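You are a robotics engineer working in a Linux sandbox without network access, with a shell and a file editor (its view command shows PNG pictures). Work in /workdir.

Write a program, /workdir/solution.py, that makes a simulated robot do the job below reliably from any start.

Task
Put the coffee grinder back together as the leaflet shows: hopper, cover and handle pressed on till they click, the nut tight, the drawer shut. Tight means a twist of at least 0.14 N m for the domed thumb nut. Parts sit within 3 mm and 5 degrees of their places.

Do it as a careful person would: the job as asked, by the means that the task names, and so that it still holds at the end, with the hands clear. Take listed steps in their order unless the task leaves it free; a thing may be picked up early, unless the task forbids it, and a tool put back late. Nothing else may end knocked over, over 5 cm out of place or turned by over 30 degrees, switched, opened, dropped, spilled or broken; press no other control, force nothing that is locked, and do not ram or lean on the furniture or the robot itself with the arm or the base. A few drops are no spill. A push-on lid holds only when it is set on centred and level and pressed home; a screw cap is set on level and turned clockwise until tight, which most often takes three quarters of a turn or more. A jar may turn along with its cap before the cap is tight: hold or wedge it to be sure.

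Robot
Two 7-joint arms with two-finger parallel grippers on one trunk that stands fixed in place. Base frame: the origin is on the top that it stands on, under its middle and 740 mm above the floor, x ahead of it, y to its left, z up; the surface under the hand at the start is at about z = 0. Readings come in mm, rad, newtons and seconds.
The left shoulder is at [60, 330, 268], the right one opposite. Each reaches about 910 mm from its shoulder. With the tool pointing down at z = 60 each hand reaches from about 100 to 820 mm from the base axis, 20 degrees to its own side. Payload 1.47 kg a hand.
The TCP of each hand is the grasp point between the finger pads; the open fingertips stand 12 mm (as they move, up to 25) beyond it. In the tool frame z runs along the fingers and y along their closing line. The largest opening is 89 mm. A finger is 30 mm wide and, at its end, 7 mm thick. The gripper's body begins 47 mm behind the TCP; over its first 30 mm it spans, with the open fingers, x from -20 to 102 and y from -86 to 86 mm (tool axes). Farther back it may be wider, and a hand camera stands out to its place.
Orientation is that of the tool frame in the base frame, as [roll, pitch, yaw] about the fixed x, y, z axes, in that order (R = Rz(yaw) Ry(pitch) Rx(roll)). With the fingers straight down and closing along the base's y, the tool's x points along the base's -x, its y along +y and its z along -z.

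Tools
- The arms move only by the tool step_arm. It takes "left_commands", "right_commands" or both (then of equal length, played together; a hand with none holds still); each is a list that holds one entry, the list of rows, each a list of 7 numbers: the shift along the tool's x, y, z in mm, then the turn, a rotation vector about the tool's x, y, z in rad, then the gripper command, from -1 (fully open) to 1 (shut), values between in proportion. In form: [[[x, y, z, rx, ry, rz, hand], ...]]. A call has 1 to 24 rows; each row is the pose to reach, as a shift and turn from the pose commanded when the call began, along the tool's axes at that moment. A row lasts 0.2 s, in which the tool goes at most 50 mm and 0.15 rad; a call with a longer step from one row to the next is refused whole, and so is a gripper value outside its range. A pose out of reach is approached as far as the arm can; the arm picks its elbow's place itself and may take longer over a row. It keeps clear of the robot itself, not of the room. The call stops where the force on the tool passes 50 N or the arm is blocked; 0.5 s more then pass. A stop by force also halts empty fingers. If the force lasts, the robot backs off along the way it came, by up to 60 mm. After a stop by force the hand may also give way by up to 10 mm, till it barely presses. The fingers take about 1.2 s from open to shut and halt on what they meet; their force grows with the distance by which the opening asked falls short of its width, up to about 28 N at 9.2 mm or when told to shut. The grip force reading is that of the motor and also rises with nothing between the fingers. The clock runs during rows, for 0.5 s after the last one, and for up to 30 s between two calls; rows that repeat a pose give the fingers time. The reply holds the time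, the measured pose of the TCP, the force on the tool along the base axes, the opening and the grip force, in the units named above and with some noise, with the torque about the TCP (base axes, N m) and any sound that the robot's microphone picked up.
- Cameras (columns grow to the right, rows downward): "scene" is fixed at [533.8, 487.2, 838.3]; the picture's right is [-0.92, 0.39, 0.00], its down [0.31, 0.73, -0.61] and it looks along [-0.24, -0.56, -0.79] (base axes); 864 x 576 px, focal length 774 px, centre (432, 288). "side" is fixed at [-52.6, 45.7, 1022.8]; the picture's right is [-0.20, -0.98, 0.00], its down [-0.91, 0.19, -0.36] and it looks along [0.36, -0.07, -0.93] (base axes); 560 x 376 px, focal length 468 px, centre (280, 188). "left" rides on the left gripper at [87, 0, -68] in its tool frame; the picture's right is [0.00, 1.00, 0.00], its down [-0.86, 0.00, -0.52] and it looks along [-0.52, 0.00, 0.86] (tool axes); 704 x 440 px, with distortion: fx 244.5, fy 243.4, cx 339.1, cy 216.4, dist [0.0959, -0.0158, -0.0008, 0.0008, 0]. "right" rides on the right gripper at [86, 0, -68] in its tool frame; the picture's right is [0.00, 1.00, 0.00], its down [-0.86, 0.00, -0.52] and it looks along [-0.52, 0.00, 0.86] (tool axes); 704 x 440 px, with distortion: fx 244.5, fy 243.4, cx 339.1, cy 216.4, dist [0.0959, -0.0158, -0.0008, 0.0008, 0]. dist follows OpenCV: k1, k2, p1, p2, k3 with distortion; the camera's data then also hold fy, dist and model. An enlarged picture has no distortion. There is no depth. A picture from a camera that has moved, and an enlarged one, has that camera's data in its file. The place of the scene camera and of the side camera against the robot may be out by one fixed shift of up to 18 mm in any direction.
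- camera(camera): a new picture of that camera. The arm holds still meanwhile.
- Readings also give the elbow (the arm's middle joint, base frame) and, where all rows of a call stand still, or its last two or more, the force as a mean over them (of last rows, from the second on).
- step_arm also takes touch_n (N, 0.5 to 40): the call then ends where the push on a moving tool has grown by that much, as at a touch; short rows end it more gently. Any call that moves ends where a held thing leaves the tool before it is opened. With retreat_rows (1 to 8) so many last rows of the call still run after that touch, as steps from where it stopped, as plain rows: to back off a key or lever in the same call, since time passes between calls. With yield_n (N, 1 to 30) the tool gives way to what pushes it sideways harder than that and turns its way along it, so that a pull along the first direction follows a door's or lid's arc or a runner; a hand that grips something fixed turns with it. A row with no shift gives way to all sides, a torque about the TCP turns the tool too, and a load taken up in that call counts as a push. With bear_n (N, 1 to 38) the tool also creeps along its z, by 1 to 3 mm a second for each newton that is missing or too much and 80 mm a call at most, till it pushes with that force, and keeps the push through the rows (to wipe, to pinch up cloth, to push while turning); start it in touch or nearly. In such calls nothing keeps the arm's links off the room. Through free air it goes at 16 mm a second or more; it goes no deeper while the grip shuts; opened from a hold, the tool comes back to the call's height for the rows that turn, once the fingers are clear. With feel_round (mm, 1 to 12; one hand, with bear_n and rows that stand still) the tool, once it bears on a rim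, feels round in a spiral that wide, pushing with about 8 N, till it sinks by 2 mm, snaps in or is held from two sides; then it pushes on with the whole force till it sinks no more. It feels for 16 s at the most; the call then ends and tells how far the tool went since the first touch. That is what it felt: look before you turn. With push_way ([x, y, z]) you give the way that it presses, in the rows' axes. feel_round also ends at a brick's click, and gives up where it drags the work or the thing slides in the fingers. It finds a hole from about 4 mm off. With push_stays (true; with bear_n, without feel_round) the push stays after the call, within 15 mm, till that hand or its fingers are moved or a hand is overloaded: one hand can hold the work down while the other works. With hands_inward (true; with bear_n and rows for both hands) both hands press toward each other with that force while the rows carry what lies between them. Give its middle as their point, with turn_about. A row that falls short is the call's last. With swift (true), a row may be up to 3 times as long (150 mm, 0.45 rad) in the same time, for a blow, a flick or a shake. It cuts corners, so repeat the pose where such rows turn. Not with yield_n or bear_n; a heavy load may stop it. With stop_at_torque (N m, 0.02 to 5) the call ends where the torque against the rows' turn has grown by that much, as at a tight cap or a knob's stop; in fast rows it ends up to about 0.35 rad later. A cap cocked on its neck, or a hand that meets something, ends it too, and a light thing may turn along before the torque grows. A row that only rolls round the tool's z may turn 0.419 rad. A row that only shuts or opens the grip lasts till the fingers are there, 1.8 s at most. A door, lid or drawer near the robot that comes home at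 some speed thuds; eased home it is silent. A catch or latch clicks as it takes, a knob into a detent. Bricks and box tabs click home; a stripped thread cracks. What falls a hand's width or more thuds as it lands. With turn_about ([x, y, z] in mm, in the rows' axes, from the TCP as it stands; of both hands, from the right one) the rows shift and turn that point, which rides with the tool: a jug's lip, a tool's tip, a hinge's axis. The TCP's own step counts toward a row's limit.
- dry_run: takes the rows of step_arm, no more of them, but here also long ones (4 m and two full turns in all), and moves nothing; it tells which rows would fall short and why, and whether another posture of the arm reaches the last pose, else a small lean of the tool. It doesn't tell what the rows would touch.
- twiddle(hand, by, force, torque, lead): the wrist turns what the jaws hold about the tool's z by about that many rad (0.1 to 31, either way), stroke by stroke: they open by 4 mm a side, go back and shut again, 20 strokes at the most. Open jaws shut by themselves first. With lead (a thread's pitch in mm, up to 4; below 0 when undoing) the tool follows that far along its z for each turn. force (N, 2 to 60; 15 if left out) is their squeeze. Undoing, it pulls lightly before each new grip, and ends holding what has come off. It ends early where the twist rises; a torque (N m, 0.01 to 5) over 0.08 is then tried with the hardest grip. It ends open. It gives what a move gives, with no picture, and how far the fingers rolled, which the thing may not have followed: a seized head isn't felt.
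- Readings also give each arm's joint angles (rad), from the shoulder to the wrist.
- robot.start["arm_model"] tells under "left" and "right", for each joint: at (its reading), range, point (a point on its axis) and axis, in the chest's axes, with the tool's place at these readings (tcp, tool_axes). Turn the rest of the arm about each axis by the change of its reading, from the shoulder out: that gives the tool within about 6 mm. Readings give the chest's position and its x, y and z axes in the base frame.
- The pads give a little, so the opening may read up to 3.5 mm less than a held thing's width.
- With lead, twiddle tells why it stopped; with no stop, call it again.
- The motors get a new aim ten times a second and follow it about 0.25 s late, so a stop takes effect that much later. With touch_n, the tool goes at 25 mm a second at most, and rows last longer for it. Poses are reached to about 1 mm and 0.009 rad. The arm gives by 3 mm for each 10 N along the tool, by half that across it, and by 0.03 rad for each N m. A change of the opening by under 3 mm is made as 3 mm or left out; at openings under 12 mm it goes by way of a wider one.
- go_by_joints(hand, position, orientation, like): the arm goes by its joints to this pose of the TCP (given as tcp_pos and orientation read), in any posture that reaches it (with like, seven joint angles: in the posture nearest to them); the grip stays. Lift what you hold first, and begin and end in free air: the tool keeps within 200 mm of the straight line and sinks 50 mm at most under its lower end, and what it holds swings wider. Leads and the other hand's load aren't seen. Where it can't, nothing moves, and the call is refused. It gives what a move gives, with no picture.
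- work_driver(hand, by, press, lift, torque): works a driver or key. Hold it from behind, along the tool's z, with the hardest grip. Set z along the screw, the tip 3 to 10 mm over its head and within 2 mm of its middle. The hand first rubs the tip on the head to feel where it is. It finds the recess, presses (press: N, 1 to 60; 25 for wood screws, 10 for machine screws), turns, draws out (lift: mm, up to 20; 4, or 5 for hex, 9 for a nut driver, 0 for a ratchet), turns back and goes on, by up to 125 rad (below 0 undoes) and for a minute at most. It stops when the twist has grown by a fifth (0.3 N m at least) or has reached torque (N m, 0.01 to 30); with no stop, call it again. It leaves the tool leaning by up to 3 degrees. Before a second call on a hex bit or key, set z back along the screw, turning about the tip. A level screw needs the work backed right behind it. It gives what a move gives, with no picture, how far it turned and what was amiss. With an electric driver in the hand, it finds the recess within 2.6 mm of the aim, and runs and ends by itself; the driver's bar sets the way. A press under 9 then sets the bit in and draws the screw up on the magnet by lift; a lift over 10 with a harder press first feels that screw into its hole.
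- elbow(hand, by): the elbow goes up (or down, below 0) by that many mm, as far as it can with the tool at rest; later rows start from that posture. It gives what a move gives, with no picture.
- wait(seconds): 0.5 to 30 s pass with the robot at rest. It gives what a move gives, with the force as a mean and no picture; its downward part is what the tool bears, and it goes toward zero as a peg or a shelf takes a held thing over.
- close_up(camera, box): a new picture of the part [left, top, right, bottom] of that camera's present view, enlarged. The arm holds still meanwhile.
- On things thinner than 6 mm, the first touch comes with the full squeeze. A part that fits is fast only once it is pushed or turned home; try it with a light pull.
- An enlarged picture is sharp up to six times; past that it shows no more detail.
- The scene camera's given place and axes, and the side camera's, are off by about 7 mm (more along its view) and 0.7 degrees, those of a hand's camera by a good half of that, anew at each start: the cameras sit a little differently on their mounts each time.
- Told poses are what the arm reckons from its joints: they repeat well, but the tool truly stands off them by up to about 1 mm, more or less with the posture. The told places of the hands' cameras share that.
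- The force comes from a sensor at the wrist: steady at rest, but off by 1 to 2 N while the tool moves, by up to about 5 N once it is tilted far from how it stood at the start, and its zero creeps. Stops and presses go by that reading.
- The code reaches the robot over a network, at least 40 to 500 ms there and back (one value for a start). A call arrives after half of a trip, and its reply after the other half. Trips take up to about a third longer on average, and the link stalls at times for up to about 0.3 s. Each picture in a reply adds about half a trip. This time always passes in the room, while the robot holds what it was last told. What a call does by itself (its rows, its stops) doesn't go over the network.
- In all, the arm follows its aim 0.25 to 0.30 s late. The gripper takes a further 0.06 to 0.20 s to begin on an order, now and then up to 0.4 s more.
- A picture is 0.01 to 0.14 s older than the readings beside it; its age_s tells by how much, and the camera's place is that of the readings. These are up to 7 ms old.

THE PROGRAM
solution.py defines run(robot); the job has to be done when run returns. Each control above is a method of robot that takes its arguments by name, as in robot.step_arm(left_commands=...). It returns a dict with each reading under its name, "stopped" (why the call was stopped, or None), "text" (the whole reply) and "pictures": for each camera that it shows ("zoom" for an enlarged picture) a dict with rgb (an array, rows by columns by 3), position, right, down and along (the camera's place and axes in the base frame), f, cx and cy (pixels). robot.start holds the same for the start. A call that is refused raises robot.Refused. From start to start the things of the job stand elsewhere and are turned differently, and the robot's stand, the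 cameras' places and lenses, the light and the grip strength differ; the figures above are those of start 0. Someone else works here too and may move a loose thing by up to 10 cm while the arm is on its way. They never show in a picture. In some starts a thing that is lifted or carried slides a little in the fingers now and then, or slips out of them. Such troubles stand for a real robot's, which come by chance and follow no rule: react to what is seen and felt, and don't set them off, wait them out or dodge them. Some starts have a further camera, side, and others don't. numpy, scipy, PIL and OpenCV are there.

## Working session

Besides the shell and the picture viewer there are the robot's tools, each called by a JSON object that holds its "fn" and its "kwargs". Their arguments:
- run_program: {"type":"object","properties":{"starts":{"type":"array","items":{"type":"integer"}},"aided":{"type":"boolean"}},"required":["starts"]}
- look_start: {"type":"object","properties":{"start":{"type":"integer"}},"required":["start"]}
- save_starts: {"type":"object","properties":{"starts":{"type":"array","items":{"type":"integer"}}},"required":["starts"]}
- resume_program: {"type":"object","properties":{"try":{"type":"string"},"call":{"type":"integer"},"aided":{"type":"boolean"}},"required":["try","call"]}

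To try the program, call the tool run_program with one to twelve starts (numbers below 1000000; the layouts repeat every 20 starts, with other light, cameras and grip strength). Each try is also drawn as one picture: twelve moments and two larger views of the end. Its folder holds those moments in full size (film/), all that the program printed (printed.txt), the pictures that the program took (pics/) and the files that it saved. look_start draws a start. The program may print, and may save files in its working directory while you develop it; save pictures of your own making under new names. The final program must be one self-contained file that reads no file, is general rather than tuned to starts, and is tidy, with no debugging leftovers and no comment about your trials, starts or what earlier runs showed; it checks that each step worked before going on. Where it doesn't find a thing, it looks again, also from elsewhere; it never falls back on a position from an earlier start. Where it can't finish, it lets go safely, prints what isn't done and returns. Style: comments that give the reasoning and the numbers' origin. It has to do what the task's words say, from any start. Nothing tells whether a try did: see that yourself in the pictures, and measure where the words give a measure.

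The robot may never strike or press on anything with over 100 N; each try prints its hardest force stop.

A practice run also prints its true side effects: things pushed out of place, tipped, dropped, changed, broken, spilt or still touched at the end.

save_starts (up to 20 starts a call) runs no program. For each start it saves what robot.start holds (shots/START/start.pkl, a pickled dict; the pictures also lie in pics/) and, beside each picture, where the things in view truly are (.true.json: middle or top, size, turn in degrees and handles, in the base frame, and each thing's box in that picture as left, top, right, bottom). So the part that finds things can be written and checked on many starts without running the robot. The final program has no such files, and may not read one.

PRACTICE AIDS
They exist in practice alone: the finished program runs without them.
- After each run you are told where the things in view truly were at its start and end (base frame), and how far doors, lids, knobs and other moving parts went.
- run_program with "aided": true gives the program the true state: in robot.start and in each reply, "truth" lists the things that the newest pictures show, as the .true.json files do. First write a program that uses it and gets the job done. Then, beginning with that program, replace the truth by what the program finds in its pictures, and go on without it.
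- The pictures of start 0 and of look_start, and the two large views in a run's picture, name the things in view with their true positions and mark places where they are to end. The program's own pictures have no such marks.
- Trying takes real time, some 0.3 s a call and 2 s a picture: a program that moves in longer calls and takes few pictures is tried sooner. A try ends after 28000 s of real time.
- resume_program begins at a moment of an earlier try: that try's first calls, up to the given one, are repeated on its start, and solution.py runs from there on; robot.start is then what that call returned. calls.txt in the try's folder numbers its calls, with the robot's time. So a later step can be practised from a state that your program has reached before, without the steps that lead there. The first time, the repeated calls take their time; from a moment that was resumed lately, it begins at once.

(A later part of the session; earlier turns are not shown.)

```bash
cd /workdir; cat dev/p6_handling.py
```

```text
# ============================================================================
# Finding, picking up and setting down. The left arm has the room for it; the
# right one is hemmed in by the side wall and only helps out.
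# ============================================================================

YAWS = wrap(np.arange(24) * math.pi / 12)
HOVER = 45.0
# A fit's support is 0.25 to 0.6 for a part seen close up, and under 0.15 for chance edges.
SURE = 0.2


class Handling:
    def __init__(self, robot):
        self.robot, self.room = robot, Room()
        self.hand, self.helper = Hand(robot, "left", self.room), Hand(robot, "right", self.room)
        self.hand.other, self.helper.other = self.helper, self.hand
        self.things = self.room.things
        self.last_seen = {}
        self.held = None      # the name and grip of what was picked up
        self.first_seen = None  # its pose in the tool frame as it looked before it was lifted
        self.taken_from = None
        self.missed = []      # tool poses at which a pick went wrong
        self.seated = set()  # the parts that stand in a seat or holder
        self.keep_free = []   # (shape, pose)s of spaces where nothing may be put down

    def pose(self, name):
        return self.things[name][1]

    def home(self, name):
        return self.pose("housing") @ PARTS[name].home

    def note(self, name, T):
        self.things[name] = PARTS[name].shape, T
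        self.last_seen[name] = apply(T, PARTS[name].shape.middle)[:2]

    # ---- Finding

    def survey(self, centres):
        views = [view.without(self.room.fixed()) for centre in centres
                 for view in self.hand.look_round(np.r_[centre, 15], 150, 340, 3, steep=0.76)]
        return Survey(views, np.min(centres, 0) - 150, np.max(centres, 0) + 150)

    def survey_housing(self):
        """What drops on its way to its seat may come to lie on the housing's top."""
        top = apply(self.pose("housing"), 95 * Z)
        views = [view.without(self.room.fixed()) for view in self.hand.look_round(top, 100, 280, 5, steep=0.6)]
        return Survey(views, top[:2] - 60, top[:2] + 60, top[2])

    def cells(self, wide=False):
        """Middles of patches that cover the board and the bench round it, and a ring further out."""
        places = ([(-290, 110), (-290, -130), (-60, -330), (-170, 400), (-20, 370), (150, 290)] if wide else
                  [(20, 220), (-170, 220), (-170, 0), (20, 0), (20, -220), (-170, -220)])
        return self.room.bench[:2, 3] + places

    def fit_freely(self, name, T, views, reach, finest=3.0):
        part, others = PARTS[name], self.room.others(name)
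        x, y, z = T[:3, :3].T
        turns = [0.07 * x, 0.07 * y] + ([] if part.round else [0.05 * z])
        match = fit(part.shape, T, views, freedom_of(2.5 * np.eye(3), turns), reach, others, finest)
        # A pose that is sunk into the ground by more than a fit's error is an unlikely one.
        points = apply(match.pose, part.shape.cloud)
        sunk = np.percentile(self.room.ground(points) - points[:, 2], 99)
        match.evidence /= 1 + (max(sunk - 2, 0) / 5) ** 2
        # The washer and the nut have the same girth, but the washer is black: it shows under a fifth
        # of a picture's usual brightness, the brass nut over half.
        if name in ("washer", "nut") and match.support > 0:
            shades = np.concatenate([view.brightness(points[view.shows(points, others)]) for view in views])
            if (np.mean(shades < 0.33) > 0.5) != (name == "washer"):
                return Match(match.pose)
        return match

    def matches(self, survey, name, thorough):
        """The places that look most like a part, the best first."""
        shape, others, found = PARTS[name].shape, self.room.others(name), []
        stances = list(survey.stances(self.room, PARTS[name], thorough))
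        for _, T in survey.candidates(shape, stances, self.room.others(name, "fixtures"), 5):
            middle = apply(T, shape.middle)
            views = [view for view in survey.views if view.shows(middle + [5 * Z], others).all()]
            views.sort(key=lambda view: -view.pixels_per_mm(middle))
            if len(views) > 1:
                match = self.fit_freely(name, T, views[:4], 9, 4.5)
                match.evidence /= len(views[:4])
                # No part lies within another one, or in the ground.
                points = apply(match.pose, shape.cloud[::5])
                depths = np.min([other.distance(apply(inv(P), points)) for other, P in others]
                                + [points[:, 2] - self.room.ground(points) + 5], 0)
                inner = [norm(apply(P, other.middle)[:2] - middle[:2]) < 0.5 * other.radius
                         for other, P in self.room.others(name, "fixtures")]
                if np.mean(depths < -3) < 0.15 and (survey.top or not any(inner)):
                    found.append(match)
        return sorted(found, key=lambda match: -match.evidence)

    def take_stock(self):
        """Finds the loose parts roughly, so that the arm can keep clear of them."""
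        survey, names = self.survey(self.cells()), [name for name in PARTS if name not in self.seated | {"spindle"}]
        for name in names:
            self.things.pop(name, None)
        for name in names:
            found = self.matches(survey, name, False)
            if not found or found[0].support < SURE:
                found += self.matches(survey, name, True)
            best = max(found + [Match(None)], key=lambda match: match.evidence)
            if best.support > 0.6 * SURE:
                self.note(name, best.pose)

    def look_closely(self, name, T, least=SURE):
        """Measures a part that should be about at this pose. Tells whether it is there."""
        part, shape = PARTS[name], PARTS[name].shape
        middle = apply(T, shape.middle)
        self.things[name] = shape, T
        views = self.hand.look_round(middle, shape.radius + 22, 165 + shape.radius, 3, 0.5, self.room.others(name))
        del self.things[name]
        # A part in a seat is partly hidden, and is hardly to be mistaken there.
        if name in self.seated:
            best = self.fit_freely(name, T, views, 9)
            if best.support > 0.6 * SURE:
                self.note(name, best.pose)
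                return True
            self.seated.discard(name)
        bare = [view.without(self.room.fixed()) for view in views]
        best = self.fit_freely(name, T, bare, 9)
        if middle[2] < 70 and (best.support < 1.5 * SURE or not part.round):
            for other in self.matches(Survey(bare, middle[:2] - 36, middle[:2] + 36), name, True)[:2]:
                best = max(best, self.fit_freely(name, other.pose, bare, 3), key=lambda match: match.evidence)
        if best.support < least:
            return False
        self.note(name, self.levelled(name, self.fit_freely(name, best.pose, views, 3), views))
        return True

    def levelled(self, name, match, views):
        """A part that stands nearly level on the ground or on a rest (6 or 8 mm high) does so exactly."""
        part, T = PARTS[name], match.pose
        level = about(apply(T, part.shape.middle), swing(T[:3, 2], Z)) @ T
        gaps = self.room.ground(apply(T, part.shape.middle)) + np.array([0, 6, 8]) - level[2, 3]
        gap = gaps[np.abs(gaps).argmin()]
        if tilt_of(T) * part.shape.radius < 2 and abs(gap) < 2:
            freedom = freedom_of([X, Y], [] if part.round else [0.01 * Z])
            level = fit(part.shape, shift(gap * Z) @ level, views, freedom, 3, self.room.others(name))
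            if level.support > 0.75 * match.support:
                return level.pose
        return T

    def locate(self, name):
        """Looks where the part should be, then round there, then all over the bench. It may be in its
        place and only show faintly. So the arm keeps clear of that place meanwhile, and where the bench
        shows nothing better, a weaker match will do there."""
        expected = self.things.get(name)
        if expected and self.look_closely(name, expected[1]):
            return
        self.room.unseen = [expected] if expected else []
        try:
            if not (name in self.last_seen and self.search(name, self.survey([self.last_seen[name]]))
                    or self.search(name, self.survey(self.cells()))
                    or self.search(name, self.survey_housing())
                    or expected and self.look_closely(name, expected[1], 0.7 * SURE)
                    or self.search(name, self.survey(self.cells(wide=True)))):
                raise Trouble(f"the {name} can't be found")
        finally:
            self.room.unseen = []
            if expected:
                self.things.setdefault(name, expected)

    def search(self, name, survey):
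        return any(match.support > 0.6 * SURE and self.look_closely(name, match.pose)
                   for match in self.matches(survey, name, True)[:2])

    # ---- Picking up

    def grips(self, name, T):
        """The grips that the hand can take on a part at this pose, from above, the best first."""
        hand, shape = self.hand, PARTS[name].shape
        obstacles, itself = hand.obstacles(name), Obstacles(self.room, [(shape, T)])
        nearby = apply(inv(T), np.vstack([obstacles.cloud, apply(self.room.bench, self.room.BOARD_EDGE)]))
        nearby = nearby[norm(nearby - shape.middle) < shape.radius + 40]
        down, found = -T[2, :3], []
        for pinch in PARTS[name].pinches:
            height = apply(T, pinch.point)[2] - self.room.ground(apply(T, pinch.point))
            for lean in pinch.leans:
                if pinch.axes(lean)[:3, 2] @ down < 0.5:
                    continue
                grip = Grip(pinch, lean, down, height, shape.cloud, nearby)
                tool = T @ grip.pose
                if grip.cost > 20 or self.room.to_ground(hand_points(tool, grip.width)) < 0.3:
                    continue
                strain = hand.strain(tool, grip.gap, obstacles)
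                if strain == math.inf:
                    grip.gap = min(grip.width + 8, WIDEST)
                    strain = hand.strain(tool, grip.gap, obstacles) + 1
                if (strain < math.inf and itself.to_things(tool, fingers(grip.width)[2:] + PALM) > 0.5
                        and all(itself.to_things(shift(h * Z) @ tool, fingers(grip.gap)) > 0.5 for h in (0, 8, 18))
                        and all(hand.strain(shift(h * Z) @ tool, grip.gap, obstacles) < math.inf
                                for h in (20, HOVER))):
                    grip.cost += strain + 3 * sum(norm(tool[:3, 3] - other[:3, 3]) < 15
                                                  and norm(rotvec(inv(other) @ tool)) < 0.35 for other in self.missed)
                    found.append(grip)
        return sorted(found, key=lambda grip: grip.cost)

    def go_over(self, tool, gap, height=HOVER):
        """The fingers are set first, unless they have no room to open where they are."""
        hand = self.hand
        if gap < hand.gap or hand.obstacles().to_hand(hand.T, gap) > 8:
            hand.set_gap(gap)
        hand.travel(shift(height * Z) @ tool)
        if hand.asked_gap != gap:
            hand.set_gap(gap)

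    def pick(self, name, grip):
        hand, (shape, T) = self.hand, self.things[name]
        self.go_over(T @ grip.pose, grip.gap)
        # Someone may have moved it while the arm was on its way.
        view = hand.look(apply(T, shape.middle), shape.radius + 8)
        freedom = freedom_of([1.5 * X, 1.5 * Y], [] if PARTS[name].round else [0.02 * Z])
        seen = fit(shape, T, [view], freedom, 5, self.room.others(name))
        if seen.support < 0.5 * SURE or norm(apply(seen.pose, shape.middle) - apply(T, shape.middle)) > 3.5:
            raise Trouble(f"the {name} is no longer where it was")
        tool = between(T, seen.pose, 0.4) @ grip.pose
        hand.settle(shift(HOVER * Z) @ tool)
        self.missed.append(tool)
        if hand.line(tool, 5, touch=6):
            raise Trouble(f"the fingers met something beside the {name}")
        hand.settle(tool)
        hand.set_gap(0)
        if not grip.width - 4.5 < hand.gap < grip.width + 3.5:
            raise Trouble(f"the fingers missed the {name}")
        self.missed.pop()
        del self.things[name]
        self.seated.discard(name)
        self.held, self.taken_from, hand.load = (name, grip), T, (shape, inv(grip.pose))
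        seen = self.seen_in_hand(inv(grip.pose))
        self.first_seen = seen.pose if seen.support > 0.75 * SURE else inv(grip.pose)
        self.rise()

    def seen_in_hand(self, held):
        """The match of the held part, in the tool frame. One view can't tell how far off the part is,
        so it is taken to move along its height rather than across the pads."""
        hand, shape = self.hand, self.hand.load[0]
        T = hand.T @ held
        middle, up, closing = apply(T, shape.middle), T[:3, 2], hand.T[:3, 1]
        lever, sideways = middle - apply(hand.T, 15 * Z), np.cross(closing, up)
        turns = np.array([np.r_[np.cross(w, lever), w, np.zeros(6)] for w in (0.06 * closing, 0.015 * sideways)]).T
        freedom = np.hstack([freedom_of([2.5 * up, 0.8 * closing, 0.1 * sideways]), turns])
        match = fit(shape, T, [hand.look(middle, shape.radius + 6)], freedom, 7, self.room.others())
        match.pose = inv(hand.T) @ match.pose
        return match

    def check_load(self):
        """Compares the part in the hand with how it looked there before it was lifted, so that the
        camera's own error drops out. A slip is a slide downward and a turn between the pads."""
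        hand, (shape, _), (name, grip) = self.hand, self.hand.load, self.held
        seen = self.seen_in_hand(self.first_seen)
        if hand.gap < grip.width - 5 or (seen.support < 0.25 * SURE and grip.width < 6):
            hand.load = None
            raise Trouble(f"the {name} is no longer in the fingers")
        held, change = inv(grip.pose), seen.pose @ inv(self.first_seen)
        pads, up = 15 * Z, hand.T[2, :3]
        slide = up @ (apply(change, pads) - pads)
        slip = shift(up * min(slide, 0)) @ about(pads, Y * rotvec(change))
        points = apply(held, shape.cloud)
        if seen.support > 0.75 * SURE and slide < 2 and norm(apply(slip, points) - points).max() > 1.5:
            hand.load = shape, slip @ held

    def rise(self):
        """Straight up, till the hand and its load are clear of what they were close to, but not
        into anything that overhangs the hand."""
        hand, obstacles, top = self.hand, self.hand.obstacles(), self.hand.T
        least = min(obstacles.to_hand(shift(HOVER * Z) @ hand.T, hand.gap) - 1.5, 4)
        for height in (20, *np.arange(HOVER, 142, 12)):
            T = shift(height * Z) @ hand.T
            q = hand.chain.solve(T, hand.q)
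            if q is None or height > HOVER and obstacles.to_hand(T, hand.gap) < least:
                break
            top = T
            if height >= HOVER and hand.clearance(obstacles, q)[0] > 12:
                break
        hand.line(top, 12)

    def fetch(self, name, goal_for):
        """Picks a part up with a grip for which goal_for gives a goal, and returns that. Where there
        is none, the part is first set down in a handier place and stance."""
        for _ in range(4):
            for grip in self.grips(name, self.pose(name)):
                goal = None if grip.makeshift else goal_for(grip)
                if goal is not None:
                    self.pick(name, grip)
                    return goal
            self.move_aside(name, goal_for)
        raise Trouble(f"there is no good grip on the {name}")

    # ---- Setting down

    def free_places(self, name, taken):
        """Level places with room round them. The arm has most freedom on the board's left half."""
        radius = PARTS[name].shape.radius
        places = np.array([(x, y, 0.0) for x in range(-260, 90, 20) for y in range(-200, 300, 20)])
        from_best = norm(places - (-110, 120, 0))
        places = apply(self.room.bench, places)
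        places[:, 2] = self.room.ground(places)
        level = np.ptp(self.room.ground(places[:, None] + circle(12) * (0.8 * radius + 8)), axis=1) == 0
        room = np.minimum(taken.tree.query(places + 10 * Z)[0] - radius, 45)
        kept = []
        for place in places[level][np.argsort((0.06 * from_best - room)[level])]:
            if len(kept) < 12 and all(norm(place - other) > 45 for other in kept):
                kept.append(place)
        return kept

    def free_goals(self, name, grips):
        """Grips and poses to go with them: in free places, in the part's handiest stances first."""
        part, obstacles = PARTS[name], self.hand.obstacles(name)
        taken = Obstacles(self.room, self.room.others(name) + (self.keep_free if name != "drawer" else []))
        for rest, place in itertools.product(part.rests, self.free_places(name, taken)):
            stances = [(grip, part.stance(rest, grip)) for grip in grips]
            stances = [(grip, stance) for grip, stance in stances if stance is not None][:6]
            found = []
            for yaw in YAWS[::2]:
                for grip, stance in stances:
                    goal = shift(place) @ turn(yaw * Z) @ stance
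                    if taken.to_load(apply(goal, part.shape.cloud[::3])) < 10:
                        break
                    # A part that has to be left lying shows its top to the arm, for the next grip.
                    cost = 3 * (1 - goal[:3, 2] @ (-0.6, 0.8, 0))
                    if not part.round and rest is part.rests[0]:
                        cost = 0.5 * abs(wrap(yaw - yaw_of(part.home)))
                    cost += grip.cost + self.strain_along(goal @ grip.pose, grip, (0, HOVER), obstacles)
                    if cost < math.inf:
                        found.append((cost, grip, goal))
                        break
            for _, grip, goal in sorted(found, key=lambda f: f[0])[:2 if part.round else 6]:
                yield grip, goal

    def free_goal(self, name, grips, goal_for=None):
        """The first of these from which the part can be taken to its seat, or else be stood up."""
        part, best = PARTS[name], None
        for grip, goal in itertools.islice(self.free_goals(name, grips), 18):
            then = self.grips(name, goal) if goal_for else []
            if (not goal_for or any(not other.makeshift and goal_for(other) is not None for other in then)
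                    or tilt_of(goal) > 0.5 and any(part.stance(part.rests[0], other) is not None for other in then)):
                return grip, goal
            best = best or (grip, goal)
        if not best:
            raise NoRoom(f"there is no way to move the {name} to a free place")
        return best

    def strain_along(self, tool, grip, heights, obstacles):
        """The cost of setting a part down from these heights and letting go of it."""
        cost = 0
        for height in heights:
            cost += self.hand.strain(shift(height * Z) @ tool, min(grip.width + 12, WIDEST), obstacles, 0.3)
            if cost == math.inf:
                break
        return cost

    def move_aside(self, name, goal_for=None):
        grip, goal = self.free_goal(name, self.grips(name, self.pose(name)), goal_for)
        self.pick(name, grip)
        self.put_down(goal)
        self.locate(name)

    def put_down(self, goal):
        hand = self.hand
        hand.travel(shift(HOVER * Z) @ goal @ inv(hand.load[1]))
        self.check_load()
        tool = goal @ inv(hand.load[1])
        hand.line(shift(20 * Z) @ tool, 12)
        if not hand.line(shift(5 * Z) @ tool, 4, touch=4):
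            hand.line(shift(-5 * Z) @ tool, 1, touch=3)
        self.release()

    def release(self, seated=False):
        hand, (name, grip) = self.hand, self.held
        if seated:
            self.seated.add(name)
        self.note(name, hand.T @ hand.load[1])
        self.held = hand.load = None
        hand.set_gap(grip.width + 12)
        self.rise()

    def feed(self, start, end, zero, play, seat, touch=2.5):
        """Moves the held part gently from one pose to the other, and on till it rests, which it has
        to do within seat mm of the end. Where it catches earlier it gives way to a sideways push,
        or else tries places round about, play mm apart. zero is the force that it read in free air."""
        hand = self.hand
        way = end[:3, 3] - start[:3, 3]
        length, way = norm(way), way / norm(way)
        # The pads centre the part along their closing line, so it is more likely off across that.
        across = np.cross(hand.T[:3, 1], way)
        across /= norm(across)
        pattern = [play * (a * across + b * np.cross(way, across)) for a, b in (
            (1, 0), (-1, 0), (0, 1), (0, -1), (2, 0), (-2, 0), (1, 1), (-1, -1), (1, -1), (-1, 1), (3, 0), (-3, 0),
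            (0, 2), (0, -2))]

        def tool(depth, offset):
            return shift(offset + depth * way) @ start @ inv(hand.load[1])

        hand.settle(tool(0, 0))
        offset, ledge, deepest = np.zeros(3), -math.inf, -math.inf
        for _ in range(30):
            touched = hand.line(tool(length + 3, offset), 0.9, touch=touch)
            depth = ((hand.T @ hand.load[1])[:3, 3] - start[:3, 3]) @ way
            if depth > length - seat or not touched:
                return
            push = hand.resting_force() - zero
            # The force reading is off by 1 to 2 N while the hand moves, so a stop may be a false one.
            if norm(push) < 1 and depth > deepest + 0.7:
                deepest = depth
                continue
            hand.line(shift(-2.5 * way) @ hand.T)
            sideways = push - (push @ way) * way
            if norm(sideways) > max(1.5, -0.7 * push @ way):
                offset = offset + 0.6 * play * sideways / norm(sideways)
            else:
                if depth > ledge + 2.5:
                    ledge, tries = depth, [offset + step for step in pattern]
                if not tries:
                    break
                offset = tries.pop(0)
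            hand.settle(tool(depth - 2, offset), 3)
        hand.line(tool(-8, offset), 8)
        raise Trouble(f"the {self.held[0]} does not go in")

    def recover(self):
        """Leaves the hand empty and in free air, and what it held on the bench."""
        hand = self.hand
        if self.held and hand.load:
            self.rise()
            self.put_down(self.free_goal(self.held[0], [self.held[1]])[1])
            return
        if self.held:
            # What slipped out may have dropped back to where it stood, or on into its seat.
            (name, grip), self.held = self.held, None
            lost_at = (hand.T @ inv(grip.pose))[:2, 3]
            self.note(name, min(self.taken_from, self.home(name), key=lambda T: norm(T[:2, 3] - lost_at)))
            self.last_seen[name] = lost_at
        if hand.asked_gap == 0:
            hand.set_gap(hand.gap + 14)
        self.rise()
```

```bash
cd /workdir; cat dev/p7_job.py
```

```text
# ============================================================================
# The job, in the leaflet's order
# ============================================================================

# High up on the spindle the hand may lie level. So a small part that lies on its side needs no new grip.
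LEVEL = 1.65


class Job(Handling):
    # The space that the drawer and the fingers round it pass through, from the housing.
    RUNWAY = Shape([Box((-195, -64), (-66, 66), (0, 50))], step=6)

    def __init__(self, robot):
        super().__init__(robot)
        self.holding_crank = False
        self.handle_clicked = False
        self.knocks = 0

    def in_place(self, name):
        """Hopper, cover and nut stand a little proud till they are pressed or turned home, and the
        loose crank sags. The handle goes round with the crank, so only its radius counts."""
        off = inv(self.home(name)) @ self.pose(name)
        aside = norm(off[:2, 3])
        if name == "handle":
            aside = abs(norm((self.pose(name)[:3, 3] - self.on_axis(0))[:2]) - CRANK_PIN) - 1.5
        proud = {"hopper": 1.5, "cover": 1.5, "nut": 5.5, "handle": 6}.get(name, 0)
        return (aside < 3.5 and -2 < off[2, 3] < 2 + proud
                and tilt_of(off) < (0.14 if PARTS[name].shape.radius < 25 or name == "crank" else 0.06))

    # ---- Getting ready

    def find_housing(self):
        for centre in np.array([(380, -70), (380, 110), (300, -190)]):
            views = self.hand.look_round(np.r_[centre, 50], 220, 430, 3, steep=0.76)
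            survey = Survey(views, centre - 200, centre + 200)
            stances = [(turn(yaw * Z)[:3, :3], np.full(len(survey.xy), BOARD_TOP)) for yaw in (-0.1, 0, 0.1)]
            for _, T in survey.candidates(HOUSING, stances, [], 2):
                freedom = freedom_of([5 * X, 5 * Y, 0.5 * Z], [0.03 * Z], mount=(4.5, 0.012))
                match = fit(HOUSING, T, views, freedom, 14, finest=7)
                self.hand.mount.true = self.hand.mount.told
                if match.support > 0.8 * SURE:
                    self.set_bench(match.pose)
                    self.expect_spindle()
                    return
        raise Trouble("the housing can't be found")

    def set_bench(self, T):
        T[2, 3] = BOARD_TOP
        self.room.bench = shift(T[:3, 3])
        self.things.update(housing=(HOUSING, T), fixtures=(FIXTURES, self.room.bench))

    def expect_spindle(self):
        """It is taken to stand in its holder, so that the arm keeps clear of it, till it is looked at."""
        self.note("spindle", self.room.bench @ shift(*HOLDER, 0) @ CRANK_WAY)
        self.seated.add("spindle")

    def calibrate(self):
        """Views of the housing from all sides show its pose and how the camera sits on its mount."""
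        T = self.pose("housing")
        views = self.hand.look_round(apply(T, HOUSING.middle), 90, 240, 6, steep=0.5)
        for reach in (14, 6, 3):
            k = reach / 14
            freedom = freedom_of([3 * k * X, 3 * k * Y, 0.15 * Z], [0.02 * k * Z], (4 * k + 0.5, 0.01 * k + 0.002))
            match = fit(HOUSING, T, views, freedom, reach, self.room.others("housing", "fixtures"))
            T = match.pose
        if match.support < SURE:
            self.hand.mount.true = self.hand.mount.told
            raise Trouble("the housing is not seen clearly")
        return T

    def get_ready(self):
        """The right hand first rises out of the view, unless it is beyond the side wall anyway."""
        if self.helper.T[1, 3] > -480 and self.helper.T[2, 3] < 500:
            self.helper.line(shift(280, -280, 560) @ DOWN, 40)
        self.find_housing()
        self.helper.park()
        self.set_bench(self.calibrate())
        self.expect_spindle()
        self.take_stock()

    def see_housing(self):
        """It has 1.5 mm of play between its battens, and the board may slide. What is built in goes along."""
        T = self.pose("housing")
        views = self.hand.look_round(apply(T, 70 * Z), 85, 220, 3, steep=0.5)
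        match = fit(HOUSING, T, views, freedom_of([3 * X, 3 * Y, 0.4 * Z], [0.015 * Z]), 9, self.room.others("housing"))
        if match.support > SURE:
            self.set_bench(match.pose)
            for name in self.seated & set(self.things):
                self.note(name, match.pose @ inv(T) @ self.pose(name))

    def see_spindle(self):
        """It leans about its foot till the cover holds it, and its square may have turned."""
        self.see_housing()
        others = self.room.others("spindle")
        start = self.pose("housing") @ shift(0, 0, 53) @ turn(yaw_of(self.pose("spindle")) * Z)
        views = self.hand.look_round(apply(start, 130 * Z), 35, 170, 3, steep=0.5)
        leans = np.array([np.r_[np.cross(w, SPINDLE.middle), w, np.zeros(6)] for w in (X, Y)]).T
        rest = freedom_of([0.3 * X, 0.3 * Y, 0.7 * Z], [0.15 * Z])
        lean, reach = (0.007, 4) if "cover" in self.seated else (0.035, 12)
        T = fit(SPINDLE, start, views, np.hstack([lean * leans, rest]), reach, others).pose
        best = max((fit(SPINDLE, T @ turn(yaw * Z), views, np.hstack([0.005 * leans, rest]), 2, others)
                    for yaw in np.arange(-3, 3) * math.pi / 12), key=lambda match: match.support)
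        if best.support < 0.75 * SURE:
            raise Trouble("the spindle is not seen")
        self.note("spindle", best.pose)

    # ---- The right hand brings over what the left one can't get at

    def move_aside(self, name, goal_for=None):
        try:
            super().move_aside(name, goal_for)
        except NoRoom:
            if self.held:
                raise
            self.work_with("right")
            self.calibrate()
            self.locate(name)
            super().move_aside(name)
            self.work_with("left")
            self.locate(name)

    def work_with(self, side):
        if self.hand.side != side:
            self.hand, self.helper = self.helper, self.hand
            self.helper.park()

    # ---- The drawer

    def fit_drawer(self):
        self.keep_free = [(self.RUNWAY, self.room.bench)]
        self.locate("drawer")
        if not self.drawer_entered():
            self.clear_runway()
            self.enter_drawer()
            self.locate("drawer")
            if not self.drawer_entered():
                raise Trouble("the drawer is not in its opening")
        self.shut_drawer()
        self.keep_free = []

    def drawer_entered(self):
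        off = inv(self.home("drawer")) @ self.pose("drawer")
        return off[0, 3] > -80 and norm(off[1:3, 3]) < 8 and norm(rotvec(off)) < 0.15

    def clear_runway(self):
        def in_the_way(name):
            points = apply(inv(self.room.bench) @ self.pose(name), PARTS[name].shape.cloud)
            return self.RUNWAY.distance(points[points[:, 2] > 5]).min(initial=1) < 0

        for name in sorted(PARTS, key=lambda name: -PARTS[name].shape.cloud[:, 2].max()):
            if name != "drawer" and name in self.things and in_the_way(name):
                self.locate(name)
                if in_the_way(name):
                    self.move_aside(name)

    def enter_drawer(self):
        """The opening has only about 1 mm of play in height, so the drawer's far end first feels for
        the sill that juts out 10 mm under it. The fingers leave room to push it 37 mm in."""
        hand, obstacles = self.hand, self.hand.obstacles("drawer")
        start, end = (self.home("drawer") @ shift(x, 0, -1) for x in (-97.5, -56))

        def goal_for(grip):
            strain = sum(self.strain_along(T @ grip.pose, grip, (0, HOVER), obstacles) for T in (start, end))
            return end if grip.lean < 0.65 and strain < math.inf else None

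        self.fetch("drawer", goal_for)
        hand.travel(shift(-10, 0, 25) @ start @ inv(hand.load[1]))
        self.check_load()
        tool = start @ inv(hand.load[1])
        hand.settle(shift(-10, 0, 8) @ tool, 5)
        zero = hand.resting_force()
        if hand.line(shift(8 * Z) @ tool, 2, touch=3):
            raise Trouble("something stands before the housing")
        hand.line(shift(-6 * Z) @ tool, 0.7, touch=1.5)
        # The arm gives by 0.3 mm a newton, and the drawer's far end by as much again.
        lift = 0.6 * max((hand.resting_force() - zero)[2], 0) + 0.3 + (hand.T - tool)[2, 3]
        if abs(lift) > 4.5:
            raise Trouble("the drawer does not find its sill")
        self.feed(shift(lift * Z) @ start, shift(-3, 0, lift) @ end, zero, 0.8, seat=6, touch=4)
        self.release(seated=True)

    def shut_drawer(self):
        """The fingers' corners push on the front panel, on both sides of its knob."""
        hand, housing = self.hand, self.pose("housing")

        def tool(x):
            return housing @ shift(x - 58, 0, 28) @ DOWN @ turn(-0.25 * Y) @ shift(15, 0, -tip_z(30))

        out = (inv(self.home("drawer")) @ self.pose("drawer"))[0, 3]
        self.go_over(tool(out - 10), 30)
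        if hand.line(tool(out - 10), 5, touch=6):
            raise Trouble("the fingers met something before the drawer")
        for force in (5, 9):
            hand.line(tool(-7), 4, touch=force)
            hand.line(tool(5), 1.2, touch=force)
            if (inv(tool(0)) @ hand.T)[0, 3] < 1:
                break
        hand.line(shift(-14 * X) @ hand.T, 7)
        self.note("drawer", self.home("drawer"))
        self.rise()
        self.see_housing()
        self.locate("drawer")
        if not self.drawer_entered() or (inv(self.home("drawer")) @ self.pose("drawer"))[0, 3] < -2.3:
            raise Trouble("the drawer is not shut")

    # ---- The parts that go in from above

    def lower_in(self, name, top, seat, play, short, most_lean=0.65, yaws=YAWS, yaw_cost=0.0):
        """Sets a part in. It begins just over the point top, and its underside ends at the pose seat, or
        up to short mm above it: half the way to the lowest ledge on which it could catch."""
        hand, obstacles = self.hand, self.hand.obstacles(name)
        rise = top[2] - seat[2, 3]

        def goal_for(grip):
            if grip.lean < most_lean:
                costs = [yaw_cost * abs(yaw) + self.strain_along(seat @ turn(yaw * Z) @ grip.pose, grip,
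                                                                 (0, rise + 22, rise / 2), obstacles) for yaw in yaws]
                if min(costs) < math.inf:
                    return seat @ turn(yaws[np.argmin(costs)] * Z)
            return None

        end = self.fetch(name, goal_for)
        start = shift(top + 4 * Z - end[:3, 3]) @ end
        hand.travel(shift(18 * Z) @ start @ inv(hand.load[1]))
        self.check_load()
        self.feed(start, end, hand.resting_force(), play, short)
        return end

    def confirm(self, name):
        self.release(seated=True)
        self.locate(name)
        if not self.in_place(name):
            raise Trouble(f"the {name} does not sit in its place")

    def still_loose(self, name):
        self.locate(name)
        if self.in_place(name):
            self.seated.add(name)
        return not self.in_place(name)

    def on_axis(self, height):
        return apply(self.pose("housing"), height * Z)

    def on_spindle(self, height):
        """The level pose on the leaning spindle at this height over the housing's foot."""
        T = self.pose("spindle")
        return shift(*apply(T, (height - 53) * Z)[:2], self.on_axis(height)[2]) @ turn(yaw_of(T) * Z)

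    def spindle_tip(self):
        return self.on_spindle(53 + SPINDLE_TIP)[:3, 3]

    def fit_ring(self):
        if self.still_loose("ring"):
            self.lower_in("ring", self.on_axis(95), self.home("ring"), 1.5, 6)
            self.confirm("ring")

    def fit_spindle(self):
        """It keeps the turn that it has in its holder, which suits the crank's direction."""
        if self.still_loose("spindle"):
            self.lower_in("spindle", self.on_axis(105), self.home("spindle"), 1.2, 4, 1.05, yaw_cost=3)
            self.confirm("spindle")

    def fit_hopper(self):
        if self.still_loose("hopper"):
            self.room.clicks = 0
            self.lower_in("hopper", self.on_axis(53 + SPINDLE_TIP), self.home("hopper") @ shift(0, 0, 1.3), 1.5, 4, 0.85)
            self.confirm("hopper")
        # It clicks only under a centred push, and the spindle stands in its middle: so the hand lies
        # level, with a finger on each side of the rim.
        rim = self.home("hopper") @ shift(0, 0, 44.4)
        self.press("hopper", 82, [rim @ turn(yaw * Z) @ DOWN @ turn((math.pi / 2 - 0.025) * Y)
                                  @ shift(15, 0, 6 - tip_z(82)) for yaw in YAWS], 2.5, clicks=1)

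    def fit_cover(self):
        """It is threaded on the spindle wherever that leans, and brings it upright on the way down."""
        if self.still_loose("cover"):
            self.see_spindle()
            self.lower_in("cover", self.spindle_tip(), self.home("cover") @ shift(0, 0, 1.2), 0.9, 2.2)
            self.confirm("cover")
        self.see_spindle()
        knob = self.on_spindle(131 + 1.2 + 37)
        self.press("cover", 14, [knob @ turn(yaw * Z) @ DOWN @ shift(0, 0, -tip_z(14)) for yaw in YAWS],
                   1.5, clicks=2)

    def thread_on(self, name):
        if self.still_loose(name):
            self.see_spindle()
            self.lower_in(name, self.spindle_tip(), self.on_spindle(PARTS[name].home[2, 3]), 0.9, 2.8, LEVEL)
            self.confirm(name)

    def fit_crank(self):
        """It goes on as the square stands, and is then turned, with the spindle, to its direction."""
        if self.still_loose("crank"):
            self.see_spindle()
            seat = self.on_spindle(PARTS["crank"].home[2, 3])
            off = wrap(4 * yaw_of(inv(seat) @ self.home("crank"))) / 4
            seat = shift(seat[:3, 3]) @ turn((yaw_of(self.home("crank")) - off) * Z)
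            self.lower_in("crank", self.spindle_tip(), seat, 0.7, 2.5, yaws=[0])
            tool = shift(0.8 * Z) @ self.hand.T
            self.hand.play([about(seat[:3, 3], share * off * Z) @ tool for share in np.linspace(0, 1, 12)])
            self.confirm("crank")

    def press(self, name, gap, tools, step, clicks):
        """Pushes straight down from the best of these touching poses till so many fits have clicked. The
        hand gives way sideways, and stays under 38 N: the task puts push fits at up to about 35."""
        if self.room.clicks >= clicks:
            return
        hand, obstacles = self.hand, self.hand.obstacles(name)
        tool = easiest(tools, lambda T: sum(hand.strain(shift(h * Z) @ T, gap, obstacles) for h in (-2, 15, HOVER, 75)))
        self.go_over(tool, gap, 75)
        if hand.line(shift(5 * Z) @ tool, 5, touch=5):
            raise Trouble(f"the fingers met something over the {name}")
        hand.settle(shift(5 * Z) @ tool)
        zero, moved = hand.resting_force(), np.zeros(3)
        hand.line(shift(-8 * Z) @ tool, 1.2, touch=3)
        push = hand.resting_force() - zero
        while self.room.clicks < clicks and push[2] < 37 and moved[2] > -25:
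            move = np.r_[np.clip(push[:2] / 4, -0.6, 0.6), -min(step, max(0.6, (38 - push[2]) / 5))]
            hand.line(shift(move) @ hand.T, rest=2)
            moved, push = moved + move, hand.force - zero
        hand.line(shift(4 * Z - moved) @ hand.T, 6)
        self.rise()
        self.locate(name)
        if self.room.clicks < clicks or not self.in_place(name):
            raise Trouble(f"the {name} has not clicked home")

    # ---- The nut and the handle

    def fit_nut(self):
        if self.still_loose("nut"):
            self.see_spindle()
            self.lower_in("nut", self.spindle_tip(), self.on_spindle(199), 0.8, 3, LEVEL)
            self.confirm("nut")
        self.hold_crank()
        self.tighten()
        self.free_crank()
        self.locate("nut")
        if (inv(self.home("nut")) @ self.pose("nut"))[2, 3] > 2:
            raise Trouble("the nut is not down on the crank")

    def hold_crank(self):
        """The spindle would turn along with the nut, so the right hand straddles the crank's end,
        loosely, so that the nut can draw the crank level. It leans far back to stay under the left
        hand's camera, and a little aside to keep its wrist off the wall."""
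        helper, hub = self.helper, self.on_spindle(180.2)[:3, 3]
        self.locate("crank")
        self.hand.travel(shift(hub + (-40, 170, 110)) @ DOWN)
        straddle = shift(75, 0.5, 2) @ turn((math.pi - 0.45) * Z) @ DOWN @ turn(-1.0 * Y) @ shift(0, 0, -tip_z(21))
        yaws = np.linspace(yaw_of(self.pose("crank")), yaw_of(self.home("crank")), 8)
        tools = [shift(hub) @ turn(yaw * Z) @ straddle for yaw in yaws]
        if helper.gap > 60:
            helper.set_gap(50)
        helper.travel(shift(HOVER * Z) @ tools[0])
        self.holding_crank = True
        if helper.line(tools[0], 4, touch=4):
            raise Trouble("the right hand met the crank")
        helper.settle(tools[0])
        helper.set_gap(21)
        helper.play(tools)
        self.note("crank", shift(hub) @ turn(yaws[-1] * Z))

    def free_crank(self):
        if self.holding_crank:
            self.helper.set_gap(50)
            self.helper.line(shift(HOVER * Z) @ self.helper.T, 12)
            self.holding_crank = False
            self.helper.park()

    def tighten(self):
        """Some six turns of 0.8 mm. The nut is tried at 0.2 N m, well over the 0.14 that are asked.
        The strokes begin with the camera on the side away from the right hand."""
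        hand, nut = self.hand, self.on_spindle((inv(self.pose("housing")) @ self.pose("nut"))[2, 3])
        tool = shift(nut[:3, 3] + 2.5 * Z) @ turn(-math.pi / 2 * Z) @ DOWN @ shift(0, 0, -tip_z(21.6))
        tool = next((T for T in (tool @ turn(0.2 * i * Z) for i in range(8)) if hand.chain.solve(T) is not None), tool)
        self.go_over(tool, 34)
        if hand.line(tool, 4, touch=5):
            raise Trouble("the fingers met the nut")
        twists = []
        while len(twists) < 8 and sum(twist > 0.16 for twist in twists) < 2:
            hand.settle(shift(*tool[:2, 3] - hand.T[:2, 3], 0) @ hand.T)
            why = hand.stopped(self.robot.twiddle(hand="left", by=31, force=15, torque=0.2, lead=0.8)) or ""
            slip = re.search(r"([0-9.]+) N m", why)
            twists.append(0.2 if "torque asked for" in why else float(slip[1]) if slip else 0)
        hand.set_gap(40)
        self.rise()
        if max(twists) < 0.16:
            raise Trouble("the nut does not get tight")

    def fit_handle(self):
        if self.still_loose("handle"):
            self.handle_clicked = False
            self.locate("crank")
            pin = self.pose("crank") @ shift(CRANK_PIN, 0, 7)
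            self.lower_in("handle", apply(pin, 17 * Z), shift(pin[:3, 3]), 0.8, 6, LEVEL)
            self.confirm("handle")
        if not self.handle_clicked:
            self.pinch_handle()
        self.aim_crank()

    def pinch_handle(self):
        """A push so far off the axis would lever the hopper off the housing. So the hand lies level,
        comes in from the side, and pinches the handle and the crank's end together, 42 mm in all."""
        hand, obstacles = self.hand, self.hand.obstacles()
        middle = shift(*self.pose("handle")[:2, 3], self.home("crank")[2, 3] + 21.3)
        tools = [middle @ turn(yaw * Z) @ DOWN @ turn(math.pi / 2 * X) @ shift(0, 0, 13 - tip_z(42))
                 for yaw in np.arange(0.8, 2.2, 0.1)]
        ways = [(T, shift(48 * way) @ T) for T in tools if hand.strain(T, 62, obstacles) < math.inf
                for way in circle(16)]
        tool, beside = easiest(ways, lambda way: sum(hand.strain(between(*way, share), 62, obstacles, 1.5 + 8 * share)
                                                     for share in (0, 0.3, 0.6, 1)))
        hand.set_gap(62)
        hand.travel(beside)
        hand.settle(beside)
        try:
            if hand.line(tool, 5, touch=4):
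                raise Trouble("the fingers met the crank")
            hand.settle(tool)
            for gap in (47, 41, 38, 0):
                before = self.room.clicks
                hand.set_gap(gap, give_way=2)
                if self.room.clicks > before:
                    self.handle_clicked = True
                    break
        finally:
            hand.set_gap(62)
            hand.line(beside, 12)
        self.locate("handle")
        if not self.handle_clicked or not self.in_place("handle"):
            raise Trouble("the handle has not clicked home")

    def aim_crank(self):
        """Tightening drags the crank round by a few degrees. The fingers straddle the handle (29 mm)
        loosely and lead it back, till it stands within 1.5 mm of the leaflet's direction."""
        hand = self.hand
        for done in itertools.count():
            x, y = (inv(self.pose("housing") @ CRANK_WAY) @ self.pose("handle"))[:2, 3]
            if x > 0 and abs(y) < 1.5:
                return
            if done == 3:
                raise Trouble("the crank does not stay in its direction")
            obstacles = hand.obstacles("handle")
            arcs = [[about(self.on_axis(0), share * math.atan2(y, x) * Z) @ self.home("handle") @ shift(0, 0, 17)
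                     @ turn(yaw * Z) @ DOWN @ turn(lean * Y) @ shift(0, 0, -tip_z(31))
                     for share in np.linspace(1, 0, 20)]
                    for yaw in np.add.outer((0, math.pi), (0, -0.3, 0.3)).ravel() for lean in (0, -0.3, 0.3)]
            arc = easiest(arcs, lambda arc: sum(hand.strain(T, 45, obstacles) for T in (arc[0], arc[-1])))
            self.go_over(arc[0], 45)
            if hand.line(arc[0], 4, touch=4):
                raise Trouble("the fingers met the handle")
            hand.set_gap(31)
            hand.play(arc)
            hand.settle(arc[-1])
            hand.set_gap(45)
            self.note("crank", self.home("crank"))
            self.note("handle", self.home("handle"))
            self.rise()
            self.locate("handle")

    # ---- The whole

    def finish(self):
        """Should the hopper or the cover have popped out since, a push on the cover's dome, with a
        finger on each side of the collar, seats both again."""
        dome = self.home("cover") @ shift(0, 0, 22.6)
        self.press("cover", 44, [dome @ turn(yaw * Z) @ DOWN @ shift(0, 0, -tip_z(44)) for yaw in YAWS], 1.5, clicks=3)
        self.hand.travel(shift(self.on_axis(380) + (-60, 200, 0)) @ DOWN)

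    def attempt(self, step):
        """Tries a step till it works. A step begins by looking, so it goes on from how things are.
        After a knock all loose parts are looked for anew; the third knock ends the job."""
        lost_track = False
        for _ in range(6):
            try:
                if lost_track:
                    self.take_stock()
                step()
                return True
            except Exception as trouble:  # also a refused call, or a fit that breaks down
                print("Trying again:", trouble)
                lost_track = isinstance(trouble, Knock) and self.room.bench is not None
                self.knocks += isinstance(trouble, Knock)
            self.make_safe()
            if self.knocks > 2:
                break
        return False

    def make_safe(self):
        for action in (self.recover, self.recover, lambda: self.work_with("left"), self.free_crank):
            try:
                action()
            except Exception as trouble:
                print("While making safe:", trouble)

    def steps(self):
        return [("finding the grinder", self.get_ready), ("drawer", self.fit_drawer), ("burr ring", self.fit_ring),
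                ("spindle", self.fit_spindle), ("hopper", self.fit_hopper), ("cover", self.fit_cover),
                ("collar", lambda: self.thread_on("collar")), ("washer", lambda: self.thread_on("washer")),
                ("crank", self.fit_crank), ("nut", self.fit_nut), ("handle", self.fit_handle),
                ("last check", self.finish)]


def run(robot):
    job = Job(robot)
    steps = job.steps()
    for i, (name, step) in enumerate(steps):
        if not job.attempt(step):
            print("Not done:", ", ".join(name for name, _ in steps[i:]))
            return
        print("Done:", name)
```

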